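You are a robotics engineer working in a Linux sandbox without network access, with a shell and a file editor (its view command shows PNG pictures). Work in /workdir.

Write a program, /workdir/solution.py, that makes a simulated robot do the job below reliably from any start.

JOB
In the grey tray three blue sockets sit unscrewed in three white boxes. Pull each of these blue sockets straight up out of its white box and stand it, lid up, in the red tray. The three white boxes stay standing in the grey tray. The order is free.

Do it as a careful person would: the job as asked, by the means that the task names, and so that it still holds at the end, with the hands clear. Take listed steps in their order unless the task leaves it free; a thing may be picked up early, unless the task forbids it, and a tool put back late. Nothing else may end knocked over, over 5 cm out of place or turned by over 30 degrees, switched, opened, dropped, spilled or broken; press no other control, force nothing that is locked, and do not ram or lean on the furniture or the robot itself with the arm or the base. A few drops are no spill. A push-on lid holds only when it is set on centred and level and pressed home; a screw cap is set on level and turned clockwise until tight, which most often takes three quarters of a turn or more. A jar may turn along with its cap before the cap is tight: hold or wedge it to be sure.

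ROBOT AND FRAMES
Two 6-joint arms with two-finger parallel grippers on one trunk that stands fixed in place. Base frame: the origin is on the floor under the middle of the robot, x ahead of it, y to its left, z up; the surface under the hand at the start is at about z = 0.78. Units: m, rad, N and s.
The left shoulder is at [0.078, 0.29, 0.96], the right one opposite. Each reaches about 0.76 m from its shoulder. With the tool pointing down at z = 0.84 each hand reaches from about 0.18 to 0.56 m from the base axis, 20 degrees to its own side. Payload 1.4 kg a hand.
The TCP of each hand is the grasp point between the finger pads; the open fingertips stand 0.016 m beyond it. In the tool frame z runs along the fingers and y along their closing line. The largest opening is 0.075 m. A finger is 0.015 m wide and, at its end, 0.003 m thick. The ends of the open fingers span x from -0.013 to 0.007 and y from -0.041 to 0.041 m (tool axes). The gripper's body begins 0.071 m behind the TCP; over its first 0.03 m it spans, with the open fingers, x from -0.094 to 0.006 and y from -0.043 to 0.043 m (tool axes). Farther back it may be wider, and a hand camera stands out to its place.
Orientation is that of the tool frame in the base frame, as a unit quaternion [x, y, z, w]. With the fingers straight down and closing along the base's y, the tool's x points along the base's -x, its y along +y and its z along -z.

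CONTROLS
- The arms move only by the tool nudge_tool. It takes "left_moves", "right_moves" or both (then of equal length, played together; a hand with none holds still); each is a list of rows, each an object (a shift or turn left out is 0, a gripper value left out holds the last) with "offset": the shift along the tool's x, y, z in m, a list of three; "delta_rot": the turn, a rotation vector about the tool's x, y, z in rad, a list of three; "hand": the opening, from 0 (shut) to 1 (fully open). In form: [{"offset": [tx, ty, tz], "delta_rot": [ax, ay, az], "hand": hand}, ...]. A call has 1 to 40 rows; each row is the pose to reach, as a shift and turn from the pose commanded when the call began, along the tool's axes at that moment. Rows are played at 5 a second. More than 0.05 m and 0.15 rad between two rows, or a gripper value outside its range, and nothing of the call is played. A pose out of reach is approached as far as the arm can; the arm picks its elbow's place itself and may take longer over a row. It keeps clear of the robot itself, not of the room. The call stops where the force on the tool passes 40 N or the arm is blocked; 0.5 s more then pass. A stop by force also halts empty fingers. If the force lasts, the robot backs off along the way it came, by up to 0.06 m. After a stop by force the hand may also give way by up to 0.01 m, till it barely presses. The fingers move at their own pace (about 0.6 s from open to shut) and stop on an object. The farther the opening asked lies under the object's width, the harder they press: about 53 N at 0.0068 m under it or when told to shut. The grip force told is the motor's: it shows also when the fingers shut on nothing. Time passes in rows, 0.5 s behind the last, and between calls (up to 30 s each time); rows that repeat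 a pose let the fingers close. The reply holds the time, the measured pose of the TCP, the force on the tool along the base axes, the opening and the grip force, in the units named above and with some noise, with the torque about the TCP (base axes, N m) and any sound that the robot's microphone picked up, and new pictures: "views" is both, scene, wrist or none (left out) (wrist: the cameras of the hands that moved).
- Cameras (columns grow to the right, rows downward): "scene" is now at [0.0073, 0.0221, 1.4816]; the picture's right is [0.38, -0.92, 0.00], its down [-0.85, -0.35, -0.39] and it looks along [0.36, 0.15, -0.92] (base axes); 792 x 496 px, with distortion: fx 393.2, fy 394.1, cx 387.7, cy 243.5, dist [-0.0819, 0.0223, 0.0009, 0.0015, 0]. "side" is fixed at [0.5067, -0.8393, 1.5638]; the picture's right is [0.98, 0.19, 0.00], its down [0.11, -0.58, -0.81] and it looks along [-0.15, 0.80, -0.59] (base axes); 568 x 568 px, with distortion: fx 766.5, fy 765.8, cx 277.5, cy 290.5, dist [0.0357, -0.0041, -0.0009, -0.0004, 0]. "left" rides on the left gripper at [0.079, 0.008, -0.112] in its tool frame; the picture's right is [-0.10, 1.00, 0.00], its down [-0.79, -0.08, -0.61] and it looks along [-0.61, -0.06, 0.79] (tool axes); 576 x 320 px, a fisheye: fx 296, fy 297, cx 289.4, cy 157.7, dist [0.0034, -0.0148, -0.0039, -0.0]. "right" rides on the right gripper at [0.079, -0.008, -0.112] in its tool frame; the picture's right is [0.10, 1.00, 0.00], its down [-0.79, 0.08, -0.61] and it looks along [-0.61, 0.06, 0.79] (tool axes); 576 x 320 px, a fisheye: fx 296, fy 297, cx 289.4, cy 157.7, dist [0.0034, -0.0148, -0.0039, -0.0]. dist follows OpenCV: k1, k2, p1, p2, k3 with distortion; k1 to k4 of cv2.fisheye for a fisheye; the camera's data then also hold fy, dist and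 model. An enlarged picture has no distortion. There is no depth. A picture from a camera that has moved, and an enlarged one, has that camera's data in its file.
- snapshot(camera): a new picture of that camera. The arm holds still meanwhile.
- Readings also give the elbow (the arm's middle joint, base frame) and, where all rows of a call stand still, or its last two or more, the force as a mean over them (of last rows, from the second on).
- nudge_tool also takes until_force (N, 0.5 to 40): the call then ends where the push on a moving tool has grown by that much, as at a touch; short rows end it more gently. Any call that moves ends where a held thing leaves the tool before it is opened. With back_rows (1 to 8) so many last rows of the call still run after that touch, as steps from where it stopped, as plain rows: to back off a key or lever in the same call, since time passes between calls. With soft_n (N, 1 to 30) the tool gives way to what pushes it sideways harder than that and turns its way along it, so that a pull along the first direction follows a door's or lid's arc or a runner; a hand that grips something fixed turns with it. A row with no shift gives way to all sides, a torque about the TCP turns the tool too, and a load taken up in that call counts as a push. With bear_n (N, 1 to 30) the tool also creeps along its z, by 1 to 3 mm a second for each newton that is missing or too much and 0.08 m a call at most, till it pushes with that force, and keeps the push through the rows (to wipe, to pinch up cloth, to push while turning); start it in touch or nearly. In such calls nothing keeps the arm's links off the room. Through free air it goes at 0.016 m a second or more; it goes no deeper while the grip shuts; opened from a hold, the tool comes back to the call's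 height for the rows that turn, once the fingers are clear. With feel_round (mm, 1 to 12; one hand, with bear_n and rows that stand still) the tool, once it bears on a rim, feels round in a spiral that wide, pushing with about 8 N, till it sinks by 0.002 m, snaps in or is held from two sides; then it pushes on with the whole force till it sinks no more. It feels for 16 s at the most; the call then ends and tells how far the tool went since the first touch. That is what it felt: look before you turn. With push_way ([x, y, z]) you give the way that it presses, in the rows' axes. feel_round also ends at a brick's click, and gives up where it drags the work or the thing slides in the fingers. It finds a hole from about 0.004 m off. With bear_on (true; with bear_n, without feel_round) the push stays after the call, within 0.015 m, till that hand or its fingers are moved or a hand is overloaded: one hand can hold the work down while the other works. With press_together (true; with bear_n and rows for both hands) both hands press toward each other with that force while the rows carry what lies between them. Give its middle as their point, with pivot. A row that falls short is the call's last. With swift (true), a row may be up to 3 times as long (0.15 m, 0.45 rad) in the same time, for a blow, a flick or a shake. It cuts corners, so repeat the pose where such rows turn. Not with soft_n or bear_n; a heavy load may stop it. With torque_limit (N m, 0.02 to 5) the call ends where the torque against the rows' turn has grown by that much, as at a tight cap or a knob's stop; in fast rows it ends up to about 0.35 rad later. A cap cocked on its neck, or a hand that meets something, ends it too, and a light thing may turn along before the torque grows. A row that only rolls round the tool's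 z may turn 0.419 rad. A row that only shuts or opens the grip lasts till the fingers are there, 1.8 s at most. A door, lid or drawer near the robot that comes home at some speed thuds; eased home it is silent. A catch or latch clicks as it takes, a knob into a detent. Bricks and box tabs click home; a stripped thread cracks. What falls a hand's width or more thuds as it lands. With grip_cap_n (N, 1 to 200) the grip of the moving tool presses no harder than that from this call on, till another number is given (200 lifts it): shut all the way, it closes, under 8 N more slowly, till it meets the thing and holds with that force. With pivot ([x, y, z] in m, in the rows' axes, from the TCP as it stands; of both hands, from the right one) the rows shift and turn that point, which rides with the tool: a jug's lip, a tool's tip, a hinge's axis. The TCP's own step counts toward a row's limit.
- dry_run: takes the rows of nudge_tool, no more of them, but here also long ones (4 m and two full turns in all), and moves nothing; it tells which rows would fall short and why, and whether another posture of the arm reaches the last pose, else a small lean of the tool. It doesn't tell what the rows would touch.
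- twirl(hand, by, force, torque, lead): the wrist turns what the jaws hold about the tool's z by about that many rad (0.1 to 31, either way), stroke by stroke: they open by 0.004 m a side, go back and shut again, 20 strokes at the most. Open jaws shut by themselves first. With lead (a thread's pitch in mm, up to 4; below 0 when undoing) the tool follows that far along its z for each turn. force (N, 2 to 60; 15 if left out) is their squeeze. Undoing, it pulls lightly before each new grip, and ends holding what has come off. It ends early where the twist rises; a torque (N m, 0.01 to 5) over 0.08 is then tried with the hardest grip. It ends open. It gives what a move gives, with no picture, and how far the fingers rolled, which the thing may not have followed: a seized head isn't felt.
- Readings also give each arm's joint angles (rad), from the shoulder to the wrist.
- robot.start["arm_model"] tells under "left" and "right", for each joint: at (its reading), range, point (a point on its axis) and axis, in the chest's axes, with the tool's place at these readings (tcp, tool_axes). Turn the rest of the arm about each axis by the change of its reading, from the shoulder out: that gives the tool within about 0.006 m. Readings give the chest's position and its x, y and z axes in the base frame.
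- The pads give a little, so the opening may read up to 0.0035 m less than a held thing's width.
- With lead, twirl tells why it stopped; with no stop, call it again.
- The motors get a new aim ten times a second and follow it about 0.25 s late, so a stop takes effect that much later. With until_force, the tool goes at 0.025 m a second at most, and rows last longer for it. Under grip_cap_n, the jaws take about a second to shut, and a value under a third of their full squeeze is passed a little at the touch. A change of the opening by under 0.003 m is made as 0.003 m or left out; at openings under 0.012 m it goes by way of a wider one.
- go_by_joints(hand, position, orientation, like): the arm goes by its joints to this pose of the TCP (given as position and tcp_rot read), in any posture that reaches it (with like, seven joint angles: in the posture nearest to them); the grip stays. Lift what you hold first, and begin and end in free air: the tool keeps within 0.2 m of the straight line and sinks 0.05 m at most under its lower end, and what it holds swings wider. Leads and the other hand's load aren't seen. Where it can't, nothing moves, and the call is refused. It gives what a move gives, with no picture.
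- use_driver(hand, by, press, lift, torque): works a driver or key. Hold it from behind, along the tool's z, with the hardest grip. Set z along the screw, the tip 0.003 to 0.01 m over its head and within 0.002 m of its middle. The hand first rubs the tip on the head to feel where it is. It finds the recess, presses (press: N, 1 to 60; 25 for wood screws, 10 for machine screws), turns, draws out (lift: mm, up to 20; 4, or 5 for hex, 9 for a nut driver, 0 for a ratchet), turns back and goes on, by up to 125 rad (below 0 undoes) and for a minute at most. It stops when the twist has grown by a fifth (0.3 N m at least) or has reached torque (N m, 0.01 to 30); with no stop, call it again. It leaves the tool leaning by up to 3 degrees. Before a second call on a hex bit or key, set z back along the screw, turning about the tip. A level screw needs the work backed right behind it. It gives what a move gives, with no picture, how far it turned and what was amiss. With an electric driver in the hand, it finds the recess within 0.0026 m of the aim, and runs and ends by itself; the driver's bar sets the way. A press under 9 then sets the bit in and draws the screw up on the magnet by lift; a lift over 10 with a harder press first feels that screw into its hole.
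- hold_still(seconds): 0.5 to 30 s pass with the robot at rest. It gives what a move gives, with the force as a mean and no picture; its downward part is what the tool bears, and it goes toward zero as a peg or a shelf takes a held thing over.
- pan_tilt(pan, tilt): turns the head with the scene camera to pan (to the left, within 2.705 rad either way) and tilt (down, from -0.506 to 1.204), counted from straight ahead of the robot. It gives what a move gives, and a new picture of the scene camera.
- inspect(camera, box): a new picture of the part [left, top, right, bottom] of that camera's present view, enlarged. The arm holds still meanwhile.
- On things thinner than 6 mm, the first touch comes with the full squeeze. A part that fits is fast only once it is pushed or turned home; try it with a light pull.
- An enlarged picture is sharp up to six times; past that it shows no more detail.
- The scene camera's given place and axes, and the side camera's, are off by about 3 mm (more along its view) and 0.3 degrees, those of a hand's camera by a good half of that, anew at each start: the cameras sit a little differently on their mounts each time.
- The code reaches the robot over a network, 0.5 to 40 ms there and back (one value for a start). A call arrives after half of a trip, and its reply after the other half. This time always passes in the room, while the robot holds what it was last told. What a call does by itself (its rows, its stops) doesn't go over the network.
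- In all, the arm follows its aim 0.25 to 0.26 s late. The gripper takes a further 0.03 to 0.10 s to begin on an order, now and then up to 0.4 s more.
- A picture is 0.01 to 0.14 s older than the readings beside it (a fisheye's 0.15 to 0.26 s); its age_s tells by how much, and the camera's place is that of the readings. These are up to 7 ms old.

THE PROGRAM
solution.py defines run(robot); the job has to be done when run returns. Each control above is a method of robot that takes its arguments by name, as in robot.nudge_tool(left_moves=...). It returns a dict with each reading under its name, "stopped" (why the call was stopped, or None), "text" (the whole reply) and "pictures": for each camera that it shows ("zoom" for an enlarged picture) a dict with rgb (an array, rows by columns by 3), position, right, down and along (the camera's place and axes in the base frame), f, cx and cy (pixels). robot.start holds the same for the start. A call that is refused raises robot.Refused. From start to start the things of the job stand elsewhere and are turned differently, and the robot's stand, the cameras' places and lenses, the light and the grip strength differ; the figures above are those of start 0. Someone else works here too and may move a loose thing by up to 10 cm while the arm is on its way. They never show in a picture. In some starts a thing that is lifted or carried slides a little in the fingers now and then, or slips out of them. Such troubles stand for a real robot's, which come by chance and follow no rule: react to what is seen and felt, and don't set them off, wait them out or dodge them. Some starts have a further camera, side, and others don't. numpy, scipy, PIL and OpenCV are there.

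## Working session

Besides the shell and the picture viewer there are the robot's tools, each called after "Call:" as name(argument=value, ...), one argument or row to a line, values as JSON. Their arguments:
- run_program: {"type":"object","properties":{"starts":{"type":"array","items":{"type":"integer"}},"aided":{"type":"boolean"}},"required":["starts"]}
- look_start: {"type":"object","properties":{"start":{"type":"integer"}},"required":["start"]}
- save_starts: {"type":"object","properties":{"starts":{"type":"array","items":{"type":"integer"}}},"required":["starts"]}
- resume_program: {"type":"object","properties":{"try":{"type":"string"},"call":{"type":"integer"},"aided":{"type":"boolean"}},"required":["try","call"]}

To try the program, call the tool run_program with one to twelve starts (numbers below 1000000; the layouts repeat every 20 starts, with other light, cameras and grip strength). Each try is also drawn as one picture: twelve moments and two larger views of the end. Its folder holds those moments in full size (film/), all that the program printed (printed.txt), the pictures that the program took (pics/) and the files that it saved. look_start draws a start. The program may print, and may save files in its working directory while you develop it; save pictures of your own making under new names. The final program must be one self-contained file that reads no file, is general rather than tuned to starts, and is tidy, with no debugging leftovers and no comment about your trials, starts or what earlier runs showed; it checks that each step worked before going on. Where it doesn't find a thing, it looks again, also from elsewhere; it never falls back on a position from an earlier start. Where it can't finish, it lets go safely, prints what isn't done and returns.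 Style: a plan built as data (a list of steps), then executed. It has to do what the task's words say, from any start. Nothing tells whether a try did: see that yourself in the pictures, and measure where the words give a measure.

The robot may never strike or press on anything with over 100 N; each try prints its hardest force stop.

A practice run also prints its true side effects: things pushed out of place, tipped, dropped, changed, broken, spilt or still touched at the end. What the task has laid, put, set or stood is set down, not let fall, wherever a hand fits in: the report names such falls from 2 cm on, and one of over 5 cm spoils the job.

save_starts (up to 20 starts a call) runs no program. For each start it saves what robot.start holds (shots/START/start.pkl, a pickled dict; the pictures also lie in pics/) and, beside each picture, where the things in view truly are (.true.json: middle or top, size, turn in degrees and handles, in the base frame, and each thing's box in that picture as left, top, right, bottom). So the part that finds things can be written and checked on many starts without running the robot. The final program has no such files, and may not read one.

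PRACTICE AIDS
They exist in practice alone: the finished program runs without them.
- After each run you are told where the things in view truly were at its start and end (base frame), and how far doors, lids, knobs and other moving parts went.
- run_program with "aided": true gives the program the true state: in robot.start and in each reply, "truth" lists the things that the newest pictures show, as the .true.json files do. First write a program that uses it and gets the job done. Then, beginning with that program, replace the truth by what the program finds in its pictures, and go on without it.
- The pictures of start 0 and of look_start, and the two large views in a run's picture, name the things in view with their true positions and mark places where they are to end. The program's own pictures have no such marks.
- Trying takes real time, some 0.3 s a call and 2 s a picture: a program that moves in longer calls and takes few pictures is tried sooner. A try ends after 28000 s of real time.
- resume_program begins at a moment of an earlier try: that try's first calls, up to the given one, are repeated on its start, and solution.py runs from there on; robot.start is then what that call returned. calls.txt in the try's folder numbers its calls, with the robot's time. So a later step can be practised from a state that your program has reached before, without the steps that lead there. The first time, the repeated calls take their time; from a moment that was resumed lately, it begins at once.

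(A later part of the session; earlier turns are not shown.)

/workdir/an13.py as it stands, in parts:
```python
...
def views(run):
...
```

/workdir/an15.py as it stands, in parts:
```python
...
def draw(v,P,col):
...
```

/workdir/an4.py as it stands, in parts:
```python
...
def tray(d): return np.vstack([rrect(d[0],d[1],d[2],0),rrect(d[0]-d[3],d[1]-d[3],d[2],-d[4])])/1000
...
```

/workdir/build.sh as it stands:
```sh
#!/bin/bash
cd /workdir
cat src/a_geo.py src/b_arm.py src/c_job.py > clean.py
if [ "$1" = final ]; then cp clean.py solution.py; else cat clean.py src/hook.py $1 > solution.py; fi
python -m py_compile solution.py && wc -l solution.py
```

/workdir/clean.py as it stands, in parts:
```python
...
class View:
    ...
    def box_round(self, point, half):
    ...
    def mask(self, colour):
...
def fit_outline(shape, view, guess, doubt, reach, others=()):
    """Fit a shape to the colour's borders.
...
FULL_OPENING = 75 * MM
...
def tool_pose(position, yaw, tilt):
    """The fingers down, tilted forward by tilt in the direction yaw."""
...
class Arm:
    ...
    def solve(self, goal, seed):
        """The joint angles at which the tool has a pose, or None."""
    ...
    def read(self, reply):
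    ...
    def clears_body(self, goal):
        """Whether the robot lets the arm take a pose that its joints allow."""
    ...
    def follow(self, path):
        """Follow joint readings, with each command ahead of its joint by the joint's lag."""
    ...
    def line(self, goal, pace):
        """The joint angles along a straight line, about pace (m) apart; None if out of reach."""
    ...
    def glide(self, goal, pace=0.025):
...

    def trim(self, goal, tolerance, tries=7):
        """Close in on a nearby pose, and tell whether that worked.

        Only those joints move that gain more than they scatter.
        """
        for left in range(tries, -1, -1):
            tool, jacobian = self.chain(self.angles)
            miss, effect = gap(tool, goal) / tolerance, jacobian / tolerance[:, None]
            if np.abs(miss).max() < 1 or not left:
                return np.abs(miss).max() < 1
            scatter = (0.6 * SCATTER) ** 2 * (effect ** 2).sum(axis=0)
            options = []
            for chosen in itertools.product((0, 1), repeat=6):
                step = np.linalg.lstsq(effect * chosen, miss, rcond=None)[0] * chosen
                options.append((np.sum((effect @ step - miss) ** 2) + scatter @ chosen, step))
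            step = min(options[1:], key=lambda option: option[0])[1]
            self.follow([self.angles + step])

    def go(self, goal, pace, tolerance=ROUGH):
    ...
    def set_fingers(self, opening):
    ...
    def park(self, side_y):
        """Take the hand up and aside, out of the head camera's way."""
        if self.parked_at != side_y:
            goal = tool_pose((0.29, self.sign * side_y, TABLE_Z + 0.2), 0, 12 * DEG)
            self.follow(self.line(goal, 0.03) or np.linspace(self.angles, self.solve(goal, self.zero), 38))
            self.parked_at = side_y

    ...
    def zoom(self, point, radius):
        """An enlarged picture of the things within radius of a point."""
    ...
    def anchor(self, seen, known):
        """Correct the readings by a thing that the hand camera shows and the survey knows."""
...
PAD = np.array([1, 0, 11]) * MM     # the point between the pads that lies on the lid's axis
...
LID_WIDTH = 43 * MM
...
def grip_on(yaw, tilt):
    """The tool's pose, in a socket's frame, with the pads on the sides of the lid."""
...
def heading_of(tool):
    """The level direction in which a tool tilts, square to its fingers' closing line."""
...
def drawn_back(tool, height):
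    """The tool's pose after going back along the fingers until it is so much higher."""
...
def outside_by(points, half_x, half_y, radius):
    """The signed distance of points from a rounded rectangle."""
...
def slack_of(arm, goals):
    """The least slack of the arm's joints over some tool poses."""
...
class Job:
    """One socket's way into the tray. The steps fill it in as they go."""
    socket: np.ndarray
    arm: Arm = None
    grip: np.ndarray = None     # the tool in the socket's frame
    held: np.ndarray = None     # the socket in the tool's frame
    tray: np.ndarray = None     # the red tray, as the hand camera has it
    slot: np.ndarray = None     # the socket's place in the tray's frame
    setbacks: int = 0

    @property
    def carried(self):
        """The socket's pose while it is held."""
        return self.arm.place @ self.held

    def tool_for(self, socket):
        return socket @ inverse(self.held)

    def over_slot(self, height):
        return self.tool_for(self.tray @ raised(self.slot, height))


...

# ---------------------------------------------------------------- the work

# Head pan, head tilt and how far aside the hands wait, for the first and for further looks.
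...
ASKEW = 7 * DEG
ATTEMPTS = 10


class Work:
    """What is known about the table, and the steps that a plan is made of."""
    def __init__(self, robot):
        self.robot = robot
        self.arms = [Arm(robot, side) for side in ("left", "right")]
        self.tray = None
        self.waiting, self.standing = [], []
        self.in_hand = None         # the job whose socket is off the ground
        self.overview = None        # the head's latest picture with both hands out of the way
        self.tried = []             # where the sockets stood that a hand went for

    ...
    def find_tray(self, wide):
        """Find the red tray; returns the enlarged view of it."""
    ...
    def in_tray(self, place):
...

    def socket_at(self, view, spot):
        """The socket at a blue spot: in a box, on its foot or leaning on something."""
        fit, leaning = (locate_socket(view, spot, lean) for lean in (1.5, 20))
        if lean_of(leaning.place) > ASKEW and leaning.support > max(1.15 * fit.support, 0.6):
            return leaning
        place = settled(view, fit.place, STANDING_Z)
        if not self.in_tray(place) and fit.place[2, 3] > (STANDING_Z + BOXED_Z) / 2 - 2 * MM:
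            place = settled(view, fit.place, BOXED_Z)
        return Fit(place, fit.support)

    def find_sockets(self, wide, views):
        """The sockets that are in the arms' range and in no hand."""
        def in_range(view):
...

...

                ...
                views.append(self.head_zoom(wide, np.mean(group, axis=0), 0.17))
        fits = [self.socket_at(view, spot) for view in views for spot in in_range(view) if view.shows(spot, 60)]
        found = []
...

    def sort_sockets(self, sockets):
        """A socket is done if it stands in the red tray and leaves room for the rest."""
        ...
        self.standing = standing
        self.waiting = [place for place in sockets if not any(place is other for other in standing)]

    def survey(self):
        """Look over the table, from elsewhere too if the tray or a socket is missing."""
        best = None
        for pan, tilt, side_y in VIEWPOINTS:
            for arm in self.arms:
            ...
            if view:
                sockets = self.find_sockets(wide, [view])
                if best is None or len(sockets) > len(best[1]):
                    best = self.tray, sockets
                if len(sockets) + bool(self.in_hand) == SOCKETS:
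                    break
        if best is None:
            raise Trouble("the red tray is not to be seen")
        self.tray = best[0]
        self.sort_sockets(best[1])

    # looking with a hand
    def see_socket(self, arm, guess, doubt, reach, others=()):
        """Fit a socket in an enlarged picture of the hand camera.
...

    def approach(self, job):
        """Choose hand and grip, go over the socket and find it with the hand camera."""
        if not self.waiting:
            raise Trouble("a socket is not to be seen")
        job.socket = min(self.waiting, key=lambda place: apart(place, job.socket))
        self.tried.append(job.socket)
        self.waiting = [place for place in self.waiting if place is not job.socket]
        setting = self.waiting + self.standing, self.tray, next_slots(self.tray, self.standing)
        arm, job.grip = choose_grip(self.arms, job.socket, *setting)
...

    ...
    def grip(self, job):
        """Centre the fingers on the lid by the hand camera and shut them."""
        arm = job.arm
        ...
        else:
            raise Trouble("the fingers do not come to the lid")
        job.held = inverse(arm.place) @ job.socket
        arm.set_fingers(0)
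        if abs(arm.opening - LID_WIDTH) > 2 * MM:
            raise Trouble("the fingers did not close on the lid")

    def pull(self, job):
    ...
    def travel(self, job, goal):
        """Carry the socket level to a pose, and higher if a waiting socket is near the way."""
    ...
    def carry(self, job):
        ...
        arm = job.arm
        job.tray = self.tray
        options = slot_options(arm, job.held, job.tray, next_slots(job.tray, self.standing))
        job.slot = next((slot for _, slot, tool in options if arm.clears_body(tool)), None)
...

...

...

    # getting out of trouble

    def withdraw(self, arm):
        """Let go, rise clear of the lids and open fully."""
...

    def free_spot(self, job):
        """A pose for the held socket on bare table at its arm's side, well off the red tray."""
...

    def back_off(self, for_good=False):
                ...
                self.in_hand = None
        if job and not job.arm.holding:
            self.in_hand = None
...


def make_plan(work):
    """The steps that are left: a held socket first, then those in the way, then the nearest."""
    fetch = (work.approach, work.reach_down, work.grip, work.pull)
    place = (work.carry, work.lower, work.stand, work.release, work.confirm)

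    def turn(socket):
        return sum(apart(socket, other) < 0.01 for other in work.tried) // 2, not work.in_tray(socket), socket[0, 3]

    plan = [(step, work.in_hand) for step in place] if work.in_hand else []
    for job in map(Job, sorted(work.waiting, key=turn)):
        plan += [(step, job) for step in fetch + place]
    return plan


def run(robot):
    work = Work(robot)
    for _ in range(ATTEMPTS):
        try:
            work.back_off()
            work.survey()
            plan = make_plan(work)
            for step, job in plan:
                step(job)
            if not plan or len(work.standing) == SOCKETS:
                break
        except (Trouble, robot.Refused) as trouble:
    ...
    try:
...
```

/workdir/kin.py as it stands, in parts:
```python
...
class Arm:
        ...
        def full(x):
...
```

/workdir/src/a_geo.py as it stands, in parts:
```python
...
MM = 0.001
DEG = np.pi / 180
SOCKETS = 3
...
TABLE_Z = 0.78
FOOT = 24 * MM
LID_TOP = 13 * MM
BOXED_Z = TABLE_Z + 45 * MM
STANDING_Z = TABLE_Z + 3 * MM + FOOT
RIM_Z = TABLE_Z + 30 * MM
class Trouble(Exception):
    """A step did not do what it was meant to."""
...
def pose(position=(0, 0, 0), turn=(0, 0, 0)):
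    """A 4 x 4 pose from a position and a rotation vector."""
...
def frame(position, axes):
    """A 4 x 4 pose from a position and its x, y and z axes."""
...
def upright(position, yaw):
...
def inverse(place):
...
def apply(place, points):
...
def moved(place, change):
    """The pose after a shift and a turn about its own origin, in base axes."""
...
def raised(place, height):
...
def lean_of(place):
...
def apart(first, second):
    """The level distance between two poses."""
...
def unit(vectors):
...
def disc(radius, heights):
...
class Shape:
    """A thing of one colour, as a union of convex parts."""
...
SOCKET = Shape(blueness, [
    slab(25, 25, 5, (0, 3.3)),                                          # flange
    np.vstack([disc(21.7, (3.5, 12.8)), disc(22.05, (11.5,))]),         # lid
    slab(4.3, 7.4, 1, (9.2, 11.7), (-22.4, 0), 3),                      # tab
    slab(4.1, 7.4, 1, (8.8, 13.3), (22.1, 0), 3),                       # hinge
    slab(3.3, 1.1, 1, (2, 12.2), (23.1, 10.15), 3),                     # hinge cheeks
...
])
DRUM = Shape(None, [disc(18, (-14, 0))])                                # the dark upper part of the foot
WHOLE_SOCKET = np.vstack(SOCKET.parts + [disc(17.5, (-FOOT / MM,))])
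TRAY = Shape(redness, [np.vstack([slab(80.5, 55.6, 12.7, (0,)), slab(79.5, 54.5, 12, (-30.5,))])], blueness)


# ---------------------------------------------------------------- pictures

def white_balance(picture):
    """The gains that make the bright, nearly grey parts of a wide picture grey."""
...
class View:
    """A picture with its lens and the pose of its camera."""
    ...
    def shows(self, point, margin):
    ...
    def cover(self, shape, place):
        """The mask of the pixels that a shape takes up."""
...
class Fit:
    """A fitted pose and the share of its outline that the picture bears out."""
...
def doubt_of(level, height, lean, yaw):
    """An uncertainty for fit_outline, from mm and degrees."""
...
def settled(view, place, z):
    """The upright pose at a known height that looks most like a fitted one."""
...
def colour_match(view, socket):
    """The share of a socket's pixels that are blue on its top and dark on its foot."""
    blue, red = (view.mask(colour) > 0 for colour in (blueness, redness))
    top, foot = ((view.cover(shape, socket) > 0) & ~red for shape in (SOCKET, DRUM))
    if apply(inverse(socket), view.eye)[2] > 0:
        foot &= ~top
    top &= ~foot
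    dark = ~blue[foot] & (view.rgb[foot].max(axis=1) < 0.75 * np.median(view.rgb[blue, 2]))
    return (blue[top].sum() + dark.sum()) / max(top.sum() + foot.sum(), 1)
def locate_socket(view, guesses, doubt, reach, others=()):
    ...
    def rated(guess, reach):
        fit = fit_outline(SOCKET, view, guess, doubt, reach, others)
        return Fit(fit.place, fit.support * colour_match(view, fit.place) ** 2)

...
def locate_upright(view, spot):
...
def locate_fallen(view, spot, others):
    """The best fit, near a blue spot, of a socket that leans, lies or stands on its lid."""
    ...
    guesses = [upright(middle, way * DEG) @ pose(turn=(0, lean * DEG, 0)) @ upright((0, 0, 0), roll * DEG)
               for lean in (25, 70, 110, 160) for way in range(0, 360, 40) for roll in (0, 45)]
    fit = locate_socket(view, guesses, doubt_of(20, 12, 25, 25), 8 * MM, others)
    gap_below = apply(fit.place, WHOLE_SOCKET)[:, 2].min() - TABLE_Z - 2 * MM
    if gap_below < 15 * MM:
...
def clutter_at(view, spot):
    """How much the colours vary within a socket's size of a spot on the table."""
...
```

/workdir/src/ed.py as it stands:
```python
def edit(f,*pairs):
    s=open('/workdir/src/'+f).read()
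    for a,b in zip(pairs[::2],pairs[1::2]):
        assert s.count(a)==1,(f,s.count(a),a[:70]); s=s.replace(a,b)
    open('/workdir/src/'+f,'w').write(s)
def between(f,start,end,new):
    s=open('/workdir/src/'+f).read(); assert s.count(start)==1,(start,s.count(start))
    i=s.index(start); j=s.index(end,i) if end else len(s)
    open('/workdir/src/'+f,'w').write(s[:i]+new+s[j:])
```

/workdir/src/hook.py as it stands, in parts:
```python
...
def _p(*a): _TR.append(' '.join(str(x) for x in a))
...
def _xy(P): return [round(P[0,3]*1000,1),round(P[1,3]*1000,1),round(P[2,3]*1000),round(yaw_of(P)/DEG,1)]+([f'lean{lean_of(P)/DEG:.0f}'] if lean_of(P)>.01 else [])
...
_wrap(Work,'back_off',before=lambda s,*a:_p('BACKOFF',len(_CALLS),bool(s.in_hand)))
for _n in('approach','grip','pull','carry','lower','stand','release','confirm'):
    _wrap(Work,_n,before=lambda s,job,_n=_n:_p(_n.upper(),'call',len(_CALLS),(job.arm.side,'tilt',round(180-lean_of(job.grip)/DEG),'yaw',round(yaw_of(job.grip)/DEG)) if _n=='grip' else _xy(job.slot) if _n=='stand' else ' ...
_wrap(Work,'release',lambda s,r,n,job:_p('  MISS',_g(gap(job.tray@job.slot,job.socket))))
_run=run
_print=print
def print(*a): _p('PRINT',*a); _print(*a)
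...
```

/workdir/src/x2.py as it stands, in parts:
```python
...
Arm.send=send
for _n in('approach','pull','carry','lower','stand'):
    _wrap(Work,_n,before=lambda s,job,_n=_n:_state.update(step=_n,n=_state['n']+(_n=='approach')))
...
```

View /workdir/d/m1.png

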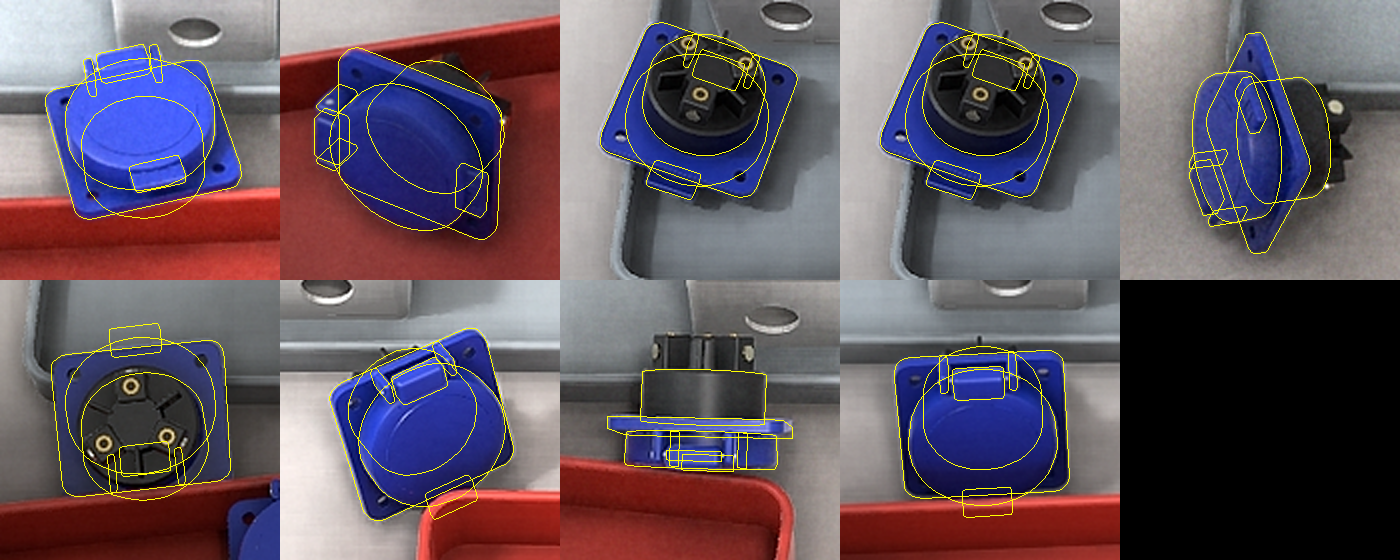

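```bash
cd /workdir/src && cat > /tmp/e2.py <<'E'
import sys; sys.path.insert(0,'.')
from ed import *
edit('a_geo.py',
'''DRUM = Shape(None, [disc(18, (-14, 0))])                                # the dark upper part of the foot
WHOLE_SOCKET = np.vstack(SOCKET.parts + [disc(17.5, (-FOOT / MM,))])
''','''DRUM = Shape(None, [disc(18, (-14, 0))])                                # the foot's solid, dark part
TERMINALS = Shape(None, [disc(17, (-FOOT / MM, -14))])
''',
'''    top, foot = ((view.cover(shape, socket) > 0) & ~red for shape in (SOCKET, DRUM))
    if apply(inverse(socket), view.eye)[2] > 0:
        foot &= ~top
    top &= ~foot
''','''    top, foot, ends = ((view.cover(shape, socket) > 0) & ~red for shape in (SOCKET, DRUM, TERMINALS))
    if apply(inverse(socket), view.eye)[2] > 0:
        foot &= ~top
    else:
        top &= ~foot & ~ends
''',
'''colour_match(view, fit.place) ** 2''','''colour_match(view, fit.place) ** 3''',
'''apply(fit.place, WHOLE_SOCKET)[:, 2].min() - TABLE_Z - 2 * MM''','''underside(fit.place) - TABLE_Z - 2 * MM''',
'''# ---------------------------------------------------------------- pictures
''','''def underside(socket):
    """The height of a socket's lowest point."""
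    return apply(socket, np.vstack(SOCKET.parts + TERMINALS.parts))[:, 2].min()


# ---------------------------------------------------------------- pictures
''')
edit('b_arm.py',
'''            self.follow([self.angles + step])
''','''            self.follow(np.linspace(self.angles, self.angles + step, 2 + int(np.abs(step).sum() / 0.08))[1:39])
''',
'''    def trim(self''','''    def sweep(self, goal):
        """Go to a pose through free air: straight if that is possible, else by the joints."""
        path, end = self.line(goal, 0.03), self.solve(goal, self.zero)
        if path is None and end is None:
            raise Trouble(f"the {self.side} arm cannot reach that far")
        self.follow(path or np.linspace(self.angles, end, 38))

    def trim(self''',
'''            goal = tool_pose((0.29, self.sign * side_y, TABLE_Z + 0.2), 0, 12 * DEG)
            self.follow(self.line(goal, 0.03) or np.linspace(self.angles, self.solve(goal, self.zero), 38))
''','''            self.sweep(tool_pose((0.29, self.sign * side_y, TABLE_Z + 0.2), 0, 12 * DEG))
''')
edit('c_job.py',
'''    setbacks: int = 0
''','''    width: float = LID_WIDTH    # what the fingers close on
    aside: np.ndarray = None    # where a fallen socket is to be put on the table
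    setbacks: int = 0
''',
'''# ---------------------------------------------------------------- the work
''','''# ---------------------------------------------------------------- righting a fallen socket

FALLEN = 30 * DEG
LYING = 66 * DEG        # the lean of a socket that rests on its foot and an edge of its flange
SWING_HEIGHT = 0.08


def righting_grips():
    """Grips across the flange and on the foot: (the tool in the socket's frame, the width)."""
    grips = []
    for yaw, tilt in itertools.product(range(0, 360, 90), range(-120, 121, 10)):
        turned = tool_pose((0, 0, 0), yaw * DEG, tilt * DEG)
        touch = np.r_[-10 * turned[:2, 2], 1] * MM
        grips.append((pose(touch - apply(turned, PAD)) @ turned, 50.5 * MM))
    flipped = pose((0, 0, 3.3 * MM), (np.pi, 0, 0))
    return grips + [(flipped @ grip_on(yaw * DEG, tilt * DEG), 35.5 * MM)
                    for yaw in range(0, 360, 30) for tilt in (20, 30, 40, 50)]


def hand_points(width):
    """Points on the fingers, opened for a width, the body and the camera, in the tool frame."""
    side = width / MM / 2 + 10
    lines = [((6, side, 16), (6, 43, -71)), ((-6, side, 16), (-94, 43, -71)),
             ((-94, 43, -101), (6, 43, -101)), ((-94, 43, -71), (-94, 0, -71)), ((60, 20, -90), (100, 20, -120))]
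    points = np.vstack([np.linspace(start, end, 12) for start, end in lines]) * MM
    return np.vstack([points, points * (1, -1, 1)])


def headroom(points, tray, things):
    """The least height of points over the table, the red tray's rim and upright things."""
    ground = np.full(len(points), TABLE_Z + 9 * MM)
    ground[np.abs(outside_by(apply(inverse(tray), points)[:, :2], 0.0785, 0.0535, 0.011)) < 7 * MM] = RIM_Z
    for thing in things:
        near = outside_by(apply(inverse(thing), points)[:, :2], 30 * MM, 30 * MM, 8 * MM) < 0
        ground[near] = np.maximum(ground[near], thing[2, 3] + LID_TOP)
    return (points[:, 2] - ground).min()


def resting_places(grip, spot):
    """Poses at a spot for a socket held so: (cost, pose).

    Upright is best. Else it is laid down with its lid toward the robot, to be taken again.
    """
    for heading, tilt in itertools.product(range(-120, 121, 30), range(-55, 56, 5)):
        place = tool_pose(spot, heading * DEG, tilt * DEG) @ inverse(grip)
        lean, effort = lean_of(place), (abs(heading) / 6 + abs(tilt)) * DEG
        if lean < DEG or LYING - 7 * DEG < lean < LYING + 21 * DEG:
            away = np.arccos(-unit(place[:2, 2])[0])
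            place[:3, 3] = spot
            yield (effort + (lean > DEG) * (3 + away + abs(lean - LYING)),
                   raised(place, TABLE_Z - underside(place)))


def choose_righting(arms, socket, spots, tray, things):
    """How to take a fallen socket and put it better: (arm, grip, width, its new pose)."""
    options = []
    for grip, width in righting_grips():
        tool, points = socket @ grip, hand_points(width)
        if tool[2, 2] > -np.cos(55 * DEG):
            continue
        room = min(headroom(apply(drawn_back(tool, up), points), tray, things) for up in (0, 0.01, 0.02, 0.04))
        for arm in arms if room > 0 else ():
            slack = slack_of(arm, [tool, drawn_back(tool, 0.06), raised(tool, SWING_HEIGHT)])
            if slack > 0.1:
                effort = np.pi - lean_of(tool) + 2 * abs(tool[2, 1]) - 60 * min(room, 0.01) - min(slack, 0.4)
                options += [(effort + cost, arm, grip, width, place)
                            for cost, place in resting_places(grip, spots[arm])]
    for _, arm, grip, width, place in sorted(options, key=lambda option: option[0]):
        end = place @ grip
        if (headroom(apply(end, hand_points(width)), tray, things) > 0
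                and slack_of(arm, [end, raised(end, SWING_HEIGHT)]) > 0.15
                and arm.clears_body(end) and arm.clears_body(socket @ grip)):
            return arm, grip, width, place
    raise Trouble("no hand can get at the fallen socket")


# ---------------------------------------------------------------- the work
''',
'''ATTEMPTS = 10
''','''ATTEMPTS = 14
TRIES_AT_A_SPOT = 4
''',
'''        self.waiting, self.standing = [], []
''','''        self.waiting, self.standing, self.boxes = [], [], []
''')
between('c_job.py','    def socket_at(','    def find_sockets','''    def upright_at(self, view, spot):
        """The socket at a blue spot, if it sits in a box or stands on its foot."""
        fit = locate_upright(view, spot)
        if lean_of(fit.place) > ASKEW or fit.support < 0.72:
            return Fit(fit.place, 0)
        place = settled(view, fit.place, STANDING_Z)
        if not self.in_tray(place) and fit.place[2, 3] > (STANDING_Z + BOXED_Z) / 2 - 2 * MM:
            place = settled(view, fit.place, BOXED_Z)
        return Fit(place, fit.support)

''')
between('c_job.py','        fits = [self.socket_at','    def sort_sockets','''        spots = [(view, spot) for view in views for spot in in_range(view) if view.shows(spot, 60)
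                 and not (self.in_hand and apart(pose(spot), self.in_hand.carried) < 0.07)]
        found = []

        def add(fit):
            if fit.support > 0.45 and all(apart(fit.place, other.place) > 0.03 for other in found):
                found.append(fit)

        for fit in sorted((self.upright_at(*seen) for seen in spots), key=lambda fit: -fit.support):
            add(fit)
        for view, spot in spots:
            if len(found) + bool(self.in_hand) < SOCKETS and all(apart(pose(spot), fit.place) > 0.035 for fit in found):
                add(locate_fallen(view, spot, [fit.place for fit in found]))
        return found[:SOCKETS - bool(self.in_hand)]

''')
edit('c_job.py',
'''        self.waiting = [place for place in sockets if not any(place is other for other in standing)]
''','''        self.waiting = [place for place in sockets if not any(place is other for other in standing)]
        self.boxes += [place for place in sockets if abs(place[2, 3] - BOXED_Z) < MM and lean_of(place) < DEG
                       and all(apart(place, box) > 0.01 for box in self.boxes)]
''',
'''"""Look over the table, from elsewhere too if the tray or a socket is missing."""
        best = None
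''','''"""Look over the table, from elsewhere too if the tray or a socket is not clearly seen."""
        looks = []
''',
'''                sockets = self.find_sockets(wide, [view])
                if best is None or len(sockets) > len(best[1]):
                    best = self.tray, sockets
                if len(sockets) + bool(self.in_hand) == SOCKETS:
                    break
        if best is None:
            raise Trouble("the red tray is not to be seen")
        self.tray = best[0]
        self.sort_sockets(best[1])
''','''                looks.append((self.tray, self.find_sockets(wide, [view])))
                if sum(fit.support > 0.72 for fit in looks[-1][1]) + bool(self.in_hand) == SOCKETS:
                    break
        if not looks:
            raise Trouble("the red tray is not to be seen")
        self.tray, fits = max(looks, key=lambda look: sum(fit.support for fit in look[1]))
        self.sort_sockets([fit.place for fit in fits])
''',
'''    def approach(self, job):
        """Choose hand and grip, go over the socket and find it with the hand camera."""
        if not self.waiting:
''','''    def claim(self, job):
        """Take the socket as the latest survey has it."""
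        if not self.waiting:
''',
'''        setting = self.waiting + self.standing, self.tray''','''
    def approach(self, job):
        """Choose hand and grip, go over the socket and find it with the hand camera."""
        if lean_of(job.socket) > FALLEN:
            raise Trouble("a socket has fallen over")
        setting = self.waiting + self.standing, self.tray''',
'''        if abs(arm.opening - LID_WIDTH) > 2 * MM:
            raise Trouble("the fingers did not close on the lid")
''','''        if abs(arm.opening - job.width) > 0.05 * job.width:
            raise Trouble("the fingers did not close on the socket as planned")
''',
'''"""Centre the fingers on the lid by the hand camera and shut them."""''','''"""Centre the fingers on the socket by the hand camera and shut them."""''',
'''"the fingers do not come to the lid"''','''"the fingers do not come to the socket"''',
'''        job.tray = self.tray
        options''','''        if any(map(self.in_tray, self.waiting)):
            raise Trouble("another socket is in the way in the red tray")
        job.tray = self.tray
        options''',
'''    # getting out of trouble
''','''    def approach_fallen(self, job):
        """Go over a fallen socket, see how it lies and bring the open fingers round it."""
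        others = self.standing + [place for place in self.waiting if lean_of(place) < FALLEN]
        setting = {arm: self.free_spot(arm) for arm in self.arms}, self.tray, self.boxes + others
        arm, grip, _, _ = choose_righting(self.arms, job.socket, *setting)
        arm.sweep(drawn_back(job.socket @ grip, 0.06))
        guesses = [moved(job.socket, np.r_[0, 0, 0, x, y, 0] * 25 * DEG) for x in (-1, 0, 1) for y in (-1, 0, 1)]
        fit = locate_socket(arm.zoom(job.socket[:3, 3], 0.075), guesses, doubt_of(20, 15, 20, 20), 12 * MM, others)
        if fit.support < 0.35:
            raise Trouble("the hand camera does not show the fallen socket clearly")
        job.socket = pose(job.socket[:3, 3] - fit.place[:3, 3]) @ fit.place
        arm.anchor(fit.place, job.socket)
        job.arm, job.grip, job.width, job.aside = choose_righting([arm], job.socket, *setting)
        arm.sweep(drawn_back(job.socket @ job.grip, 0.06))
        arm.go(drawn_back(job.socket @ job.grip, 0.04), 0.01)
        arm.anchor(self.see_socket(arm, job.socket, doubt_of(10, 10, 4, 4), 8 * MM, others), job.socket)
        arm.set_fingers(job.width + 15 * MM)
        arm.go(drawn_back(job.socket @ job.grip, 0.025), 0.008)
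        arm.glide(drawn_back(job.socket @ job.grip, 2 * MM), 0.006)

    def set_aside(self, job):
        """Swing the socket over its spot on the table, lower it until it rests and let go."""
        arm, goal = job.arm, job.tool_for(job.aside)
        arm.glide(raised(arm.place, max(job.aside[2, 3] + SWING_HEIGHT - job.carried[2, 3], MM)), 0.01)
        arm.sweep(raised(goal, SWING_HEIGHT))
        arm.go(raised(goal, 12 * MM), 0.012)
        for depth in np.arange(-4, 13, 4) * MM:
            arm.glide(raised(goal, -depth), 0.004)
            if arm.place[2, 3] > goal[2, 3] - depth + 3 * MM:
                break
        arm.set_fingers(FULL_OPENING)
        self.in_hand = None
        self.withdraw(arm)

    # getting out of trouble
''')
between('c_job.py','    def free_spot(','        if job and not job.arm.holding','''    def free_spot(self, arm):
        """A point on bare table at an arm's side, well off the red tray."""
        spots = [np.array([x, arm.sign * y, TABLE_Z]) for x in (0.38, 0.42, 0.46) for y in (0.26, 0.3, 0.34)]
        return min(spots, key=lambda spot: clutter_at(self.overview, spot)
                   + 500 * max(0.25 - apart(pose(spot), self.tray), 0))

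    def back_off(self, for_good=False):
        """Clear the head's view. A held socket is kept at first, then put on the table."""
        job = self.in_hand
        if job and job.arm.holding:
            job.setbacks += 1
            if job.aside is None:
                spot = upright(self.free_spot(job.arm) + (0, 0, FOOT), -heading_of(job.grip))
                self.travel(job, spot)
                job.aside = spot if for_good or job.setbacks > 1 else None
            if job.aside is not None:
                self.set_aside(job)
''')
between('c_job.py','def make_plan','def run(','''def make_plan(work):
    """The steps that are left: a held socket first, then those in the way, then the nearest.

    The plan ends where a fallen socket has been put on the table: it has to be found anew.
    """
    fetch = (work.claim, work.approach, work.reach_down, work.grip, work.pull)
    place = (work.carry, work.lower, work.stand, work.release, work.confirm)
    right = (work.claim, work.approach_fallen, work.grip, work.pull, work.set_aside)

    def tries(socket):
        return sum(apart(socket, other) < 0.015 for other in work.tried)

    plan = [(step, work.in_hand) for step in place] if work.in_hand else []
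    for socket in sorted(work.waiting, key=lambda place: (not work.in_tray(place), tries(place) // 2, place[0, 3])):
        job, fallen = Job(socket), lean_of(socket) > FALLEN
        if tries(socket) < TRIES_AT_A_SPOT:
            plan += [(step, job) for step in (right if fallen else fetch + place)]
            if fallen:
                break
        elif work.in_tray(socket):
            break
    return plan


''')
edit('hook.py',"for _n in('approach','grip',","for _n in('approach','approach_fallen','set_aside','grip',",
"_run=run\n",'''_cr=choose_righting
def choose_righting(*a):
    r=_cr(*a); T=a[1]@r[1]; E=r[3]@r[1]
    f=lambda T:(round(heading_of(T)/DEG),round(180-lean_of(T)/DEG),T[:3,2].round(2).tolist())
    _p('  righting',_xy(a[1]),a[1][:3,2].round(2),r[0].side,r[2],'pick',f(T),'end',f(E),_xy(r[3]),r[3][:3,2].round(2)); return r
_ls=locate_socket
def locate_socket(v,g,*a):
    r=_ls(v,g,*a)
    if len(g)>3: _p('  locate',len(_CALLS),round(r.support,2),_xy(r.place),r.place[:3,2].round(2))
    return r
_run=run
''')
E
python /tmp/e2.py && cd .. && ./build.sh && cat > an16.py <<'E'
from an15 import *
import clean
class Rb:
    def __init__(s,st): s.start=st
    def dry_run(s,**k): return {}
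for s in range(121,128):
    run=f'runs/013_start{s}'; tr=open(run+'/trace.txt').read()
    n=int(re.search(r'INJECT.*?BACKOFF (\d+)',tr,re.S).group(1))
    st,calls=pickle.load(open(run+'/log.pkl','rb'))
    class R2(Rb):
        def inspect(s,**k):
            s.i=next(i for i in range(s.i+1,len(calls)) if calls[i][0]=='inspect' and calls[i][1]['camera']=='scene'); return calls[s.i][2]
    r=R2(st); w=Work(r)
    for lo in (0,n):
        r.i=next(i for i in range(lo,len(calls)) if calls[i][0]=='pan_tilt'); pic=calls[r.i][2]['pictures']['scene']; wide=View(pic,white_balance(pic)); w.overview=wide
        v=w.find_tray(wide); fits=w.find_sockets(wide,[v]); w.sort_sockets([f.place for f in fits])
    print(s,[(round(f.support,2),round(lean_of(f.place)/DEG)) for f in fits],len(w.boxes))
    for P in w.waiting:
        if lean_of(P)>FALLEN:
            others=w.standing+[p for p in w.waiting if lean_of(p)<FALLEN]
            for it in range(3):
                t=time.time()
                try: arm,g,wd,E=choose_righting(w.arms,P,{a:w.free_spot(a) for a in w.arms},w.tray,w.boxes+others)
                except Trouble as e: print('   ',e); break
                f=lambda T:(round(heading_of(T)/DEG),round(180-lean_of(T)/DEG),T[:3,2].round(2).tolist())
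                print('   ',P[:3,2].round(2),arm.side,round(wd,3),f(P@g),'->',f(E@g),E[:3,3].round(3),round(lean_of(E)/DEG),E[:3,2].round(2),round(time.time()-t,1))
                if lean_of(E)<.1: break
                ax=unit(E[:2,2]); P=moved(E,np.r_[0,0,0,np.array([-ax[1],ax[0],0])*(LYING-lean_of(E))]); P=raised(P,TABLE_Z-underside(P))
E
python an16.py
```

```text
1412 solution.py
121 [(np.float64(0.99), 0), (np.float64(0.97), 0), (np.float64(0.94), 66)] 3
    [-0.84  0.35  0.41] left 0.051 (-23, 36, [0.54, -0.23, -0.81]) -> (-90, 30, [-0.0, 0.5, -0.87]) [0.46  0.34  0.804] 0 [0. 0. 1.] 1.0
122 [(np.float64(1.02), 0), (np.float64(0.95), 0), (np.float64(0.58), 161)] 3
    [-0.02  0.32 -0.95] left 0.036 (-43, 38, [0.56, -0.27, -0.78]) -> (-90, 50, [-0.0, 0.77, -0.64]) [0.42  0.34  0.812] 80 [0.   0.98 0.17] 1.1
    [0.   0.91 0.41] left 0.051 (77, 30, [0.38, -0.32, -0.87]) -> (0, 50, [0.77, 0.0, -0.64]) [0.42  0.34  0.804] 0 [0. 0. 1.] 1.3
123 [(np.float64(0.98), 0), (np.float64(0.92), 0), (np.float64(0.97), 66)] 3
    [-0.34  0.85  0.41] left 0.051 (-68, 46, [0.26, -0.67, -0.69]) -> (-90, 20, [-0.0, 0.34, -0.94]) [0.46  0.3   0.804] 0 [0. 0. 1.] 1.3
124 [(np.float64(0.97), 0), (np.float64(0.97), 0)] 3
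125 [(np.float64(0.99), 0), (np.float64(0.95), 0), (np.float64(0.85), 67)] 3
    [-0.81 -0.44  0.39] left 0.051 (29, 47, [0.64, 0.36, -0.68]) -> (-60, 20, [-0.17, 0.3, -0.94]) [0.42  0.3   0.804] 0 [-0.  0.  1.] 1.2
126 [(np.float64(1.03), 0), (np.float64(1.01), 0), (np.float64(0.79), 114)] 3
    [-0.91  0.02 -0.41] left 0.051 (-2, 34, [0.57, -0.02, -0.82]) -> (0, 0, [0.0, 0.0, -1.0]) [0.46  0.34  0.806] 80 [-0.98 -0.    0.17] 0.9
    [-0.91 -0.    0.41] left 0.051 (0, 26, [0.44, 0.0, -0.9]) -> (-90, 40, [-0.0, 0.64, -0.77]) [0.46  0.34  0.804] 0 [-0.  0.  1.] 1.2
127 [(np.float64(0.99), 0), (np.float64(0.96), 0), (np.float64(0.89), 66)] 3
    [-0.91 -0.05  0.41] left 0.051 (4, 46, [0.72, 0.04, -0.7]) -> (-90, 20, [-0.0, 0.34, -0.94]) [0.46  0.3   0.804] 0 [0. 0. 1.] 1.4
```

```bash
cd /workdir/src && python - <<'E'
from ed import *
edit('c_job.py','away = np.arccos(-unit(place[:2, 2])[0])','away = abs(np.arctan2(place[1, 2], -place[0, 2]))')
E
cd .. && ./build.sh && python an16.py | sed 's/np.float64//g' && cat > an17.py <<'E'
from an15 import *
import clean
s=124
tr=open(f'runs/013_start{s}/trace.txt').read()
n=int(re.search(r'INJECT.*?BACKOFF (\d+)',tr,re.S).group(1))
i,v=next((i,v) for i,v in views(f'runs/013_start{s}') if i>=n)
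mid=np.array([.372,.119,.8]); ims=[]
for lean,way in [(180,0),(150,0),(130,0),(115,0),(150,90)]:
    g=upright(mid,way*DEG)@pose(turn=(0,lean*DEG,0))
    f=fit_outline(SOCKET,v,g,doubt_of(20,12,5,25),8*MM)
    print(lean,round(f.support,2),round(colour_match(v,f.place),2),round(lean_of(f.place)/DEG),f.place[:3,3].round(3),round(underside(f.place),3)); ims.append(draw(v,f.place,(0,255,255)))
b=v.box_round(f.place[:3,3],70); m=(v.mask(blueness)*255)[b[1]:b[3],b[0]:b[2]]
ims.append(cv2.cvtColor(cv2.resize(m,None,fx=2,fy=2),cv2.COLOR_GRAY2BGR))
print(np.median(v.rgb[v.mask(blueness)>0,2]))
cv2.imwrite('d/m1.png',np.hstack(ims))
E
python an17.py
```

```text
1412 solution.py
121 [((0.99), 0), ((0.97), 0), ((0.94), 66)] 3
    [-0.84  0.35  0.41] left 0.051 (-23, 36, [0.54, -0.23, -0.81]) -> (-90, 30, [-0.0, 0.5, -0.87]) [0.46  0.34  0.804] 0 [0. 0. 1.] 1.0
122 [((1.02), 0), ((0.95), 0), ((0.58), 161)] 3
    [-0.02  0.32 -0.95] left 0.036 (-43, 38, [0.56, -0.27, -0.78]) -> (-90, 50, [-0.0, 0.77, -0.64]) [0.42  0.34  0.812] 80 [0.   0.98 0.17] 0.9
    [0.   0.91 0.41] left 0.051 (77, 30, [0.38, -0.32, -0.87]) -> (0, 50, [0.77, 0.0, -0.64]) [0.42  0.34  0.804] 0 [0. 0. 1.] 1.1
123 [((0.98), 0), ((0.92), 0), ((0.97), 66)] 3
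    [-0.34  0.85  0.41] left 0.051 (-68, 46, [0.26, -0.67, -0.69]) -> (-90, 20, [-0.0, 0.34, -0.94]) [0.46  0.3   0.804] 0 [0. 0. 1.] 1.2
124 [((0.97), 0), ((0.97), 0)] 3
125 [((0.99), 0), ((0.95), 0), ((0.85), 67)] 3
    [-0.81 -0.44  0.39] left 0.051 (29, 47, [0.64, 0.36, -0.68]) -> (-60, 20, [-0.17, 0.3, -0.94]) [0.42  0.3   0.804] 0 [-0.  0.  1.] 1.2
126 [((1.03), 0), ((1.01), 0), ((0.79), 114)] 3
    [-0.91  0.02 -0.41] left 0.051 (-2, 34, [0.57, -0.02, -0.82]) -> (0, 0, [0.0, 0.0, -1.0]) [0.46  0.34  0.806] 80 [-0.98 -0.    0.17] 0.9
    [-0.91 -0.    0.41] left 0.051 (0, 26, [0.44, 0.0, -0.9]) -> (-90, 40, [-0.0, 0.64, -0.77]) [0.46  0.34  0.804] 0 [-0.  0.  1.] 1.2
127 [((0.99), 0), ((0.96), 0), ((0.89), 66)] 3
    [-0.91 -0.05  0.41] left 0.051 (4, 46, [0.72, 0.04, -0.7]) -> (-90, 20, [-0.0, 0.34, -0.94]) [0.46  0.3   0.804] 0 [0. 0. 1.] 1.3
180 0.91 0.67 171 [0.378 0.121 0.804] 0.788
150 0.72 0.89 158 [0.372 0.12  0.804] 0.782
130 0.8 0.82 116 [0.376 0.121 0.801] 0.771
115 0.8 0.82 115 [0.375 0.121 0.802] 0.772
150 0.78 0.67 171 [0.382 0.123 0.795] 0.778
81.589745
```

View /workdir/d/m1.png

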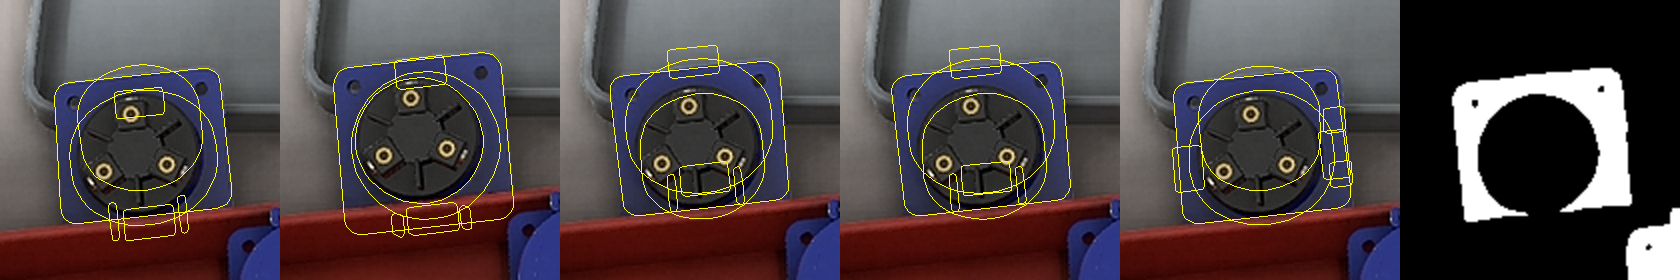

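```bash
cd /workdir/src && python - <<'E'
from ed import *
edit('a_geo.py','''    fit = locate_socket(view, guesses, doubt_of(20, 12, 25, 25), 8 * MM, others)
''','''    fit = max((locate_socket(view, guesses, doubt_of(20, 12, lean, 25), 8 * MM, others) for lean in (0.7, 25)),
              key=lambda fit: fit.support)
''','for lean in (25, 70, 110, 160)','for lean in (25, 66, 110, 160)')
edit('c_job.py','if fit.support > 0.45 and all','if fit.support > 0.38 and all')
edit('x2.py',"for _n in('approach','pull'","for _n in('approach','pull'")
E
cd .. && ./build.sh src/x2.py && python an16.py | sed 's/np.float64//g' | grep -A3 -E '^12[246]'
```

```text
1439 solution.py
122 [((1.02), 0), ((0.95), 0), ((0.58), 161)] 3
    [-0.02  0.32 -0.95] left 0.036 (-43, 38, [0.56, -0.27, -0.78]) -> (-90, 50, [-0.0, 0.77, -0.64]) [0.42  0.34  0.812] 80 [0.   0.98 0.17] 1.0
    [0.   0.91 0.41] left 0.051 (77, 30, [0.38, -0.32, -0.87]) -> (0, 50, [0.77, 0.0, -0.64]) [0.42  0.34  0.804] 0 [0. 0. 1.] 1.1
123 [((0.98), 0), ((0.92), 0), ((0.97), 66)] 3
--
124 [((0.97), 0), ((0.97), 0), ((0.52), 159)] 3
    no hand can get at the fallen socket
125 [((0.99), 0), ((0.95), 0), ((0.86), 67)] 3
    [-0.81 -0.44  0.39] left 0.051 (29, 47, [0.64, 0.35, -0.68]) -> (-60, 20, [-0.17, 0.3, -0.94]) [0.42  0.3   0.804] 0 [-0.  0.  1.] 1.2
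126 [((1.03), 0), ((1.01), 0), ((0.79), 114)] 3
    [-0.91  0.02 -0.41] left 0.051 (-2, 34, [0.57, -0.02, -0.82]) -> (0, 0, [0.0, 0.0, -1.0]) [0.46  0.34  0.806] 80 [-0.98 -0.    0.17] 0.9
    [-0.91 -0.    0.41] left 0.051 (0, 26, [0.44, 0.0, -0.9]) -> (-90, 40, [-0.0, 0.64, -0.77]) [0.46  0.34  0.804] 0 [-0.  0.  1.] 1.2
127 [((0.99), 0), ((0.96), 0), ((0.89), 66)] 3
```

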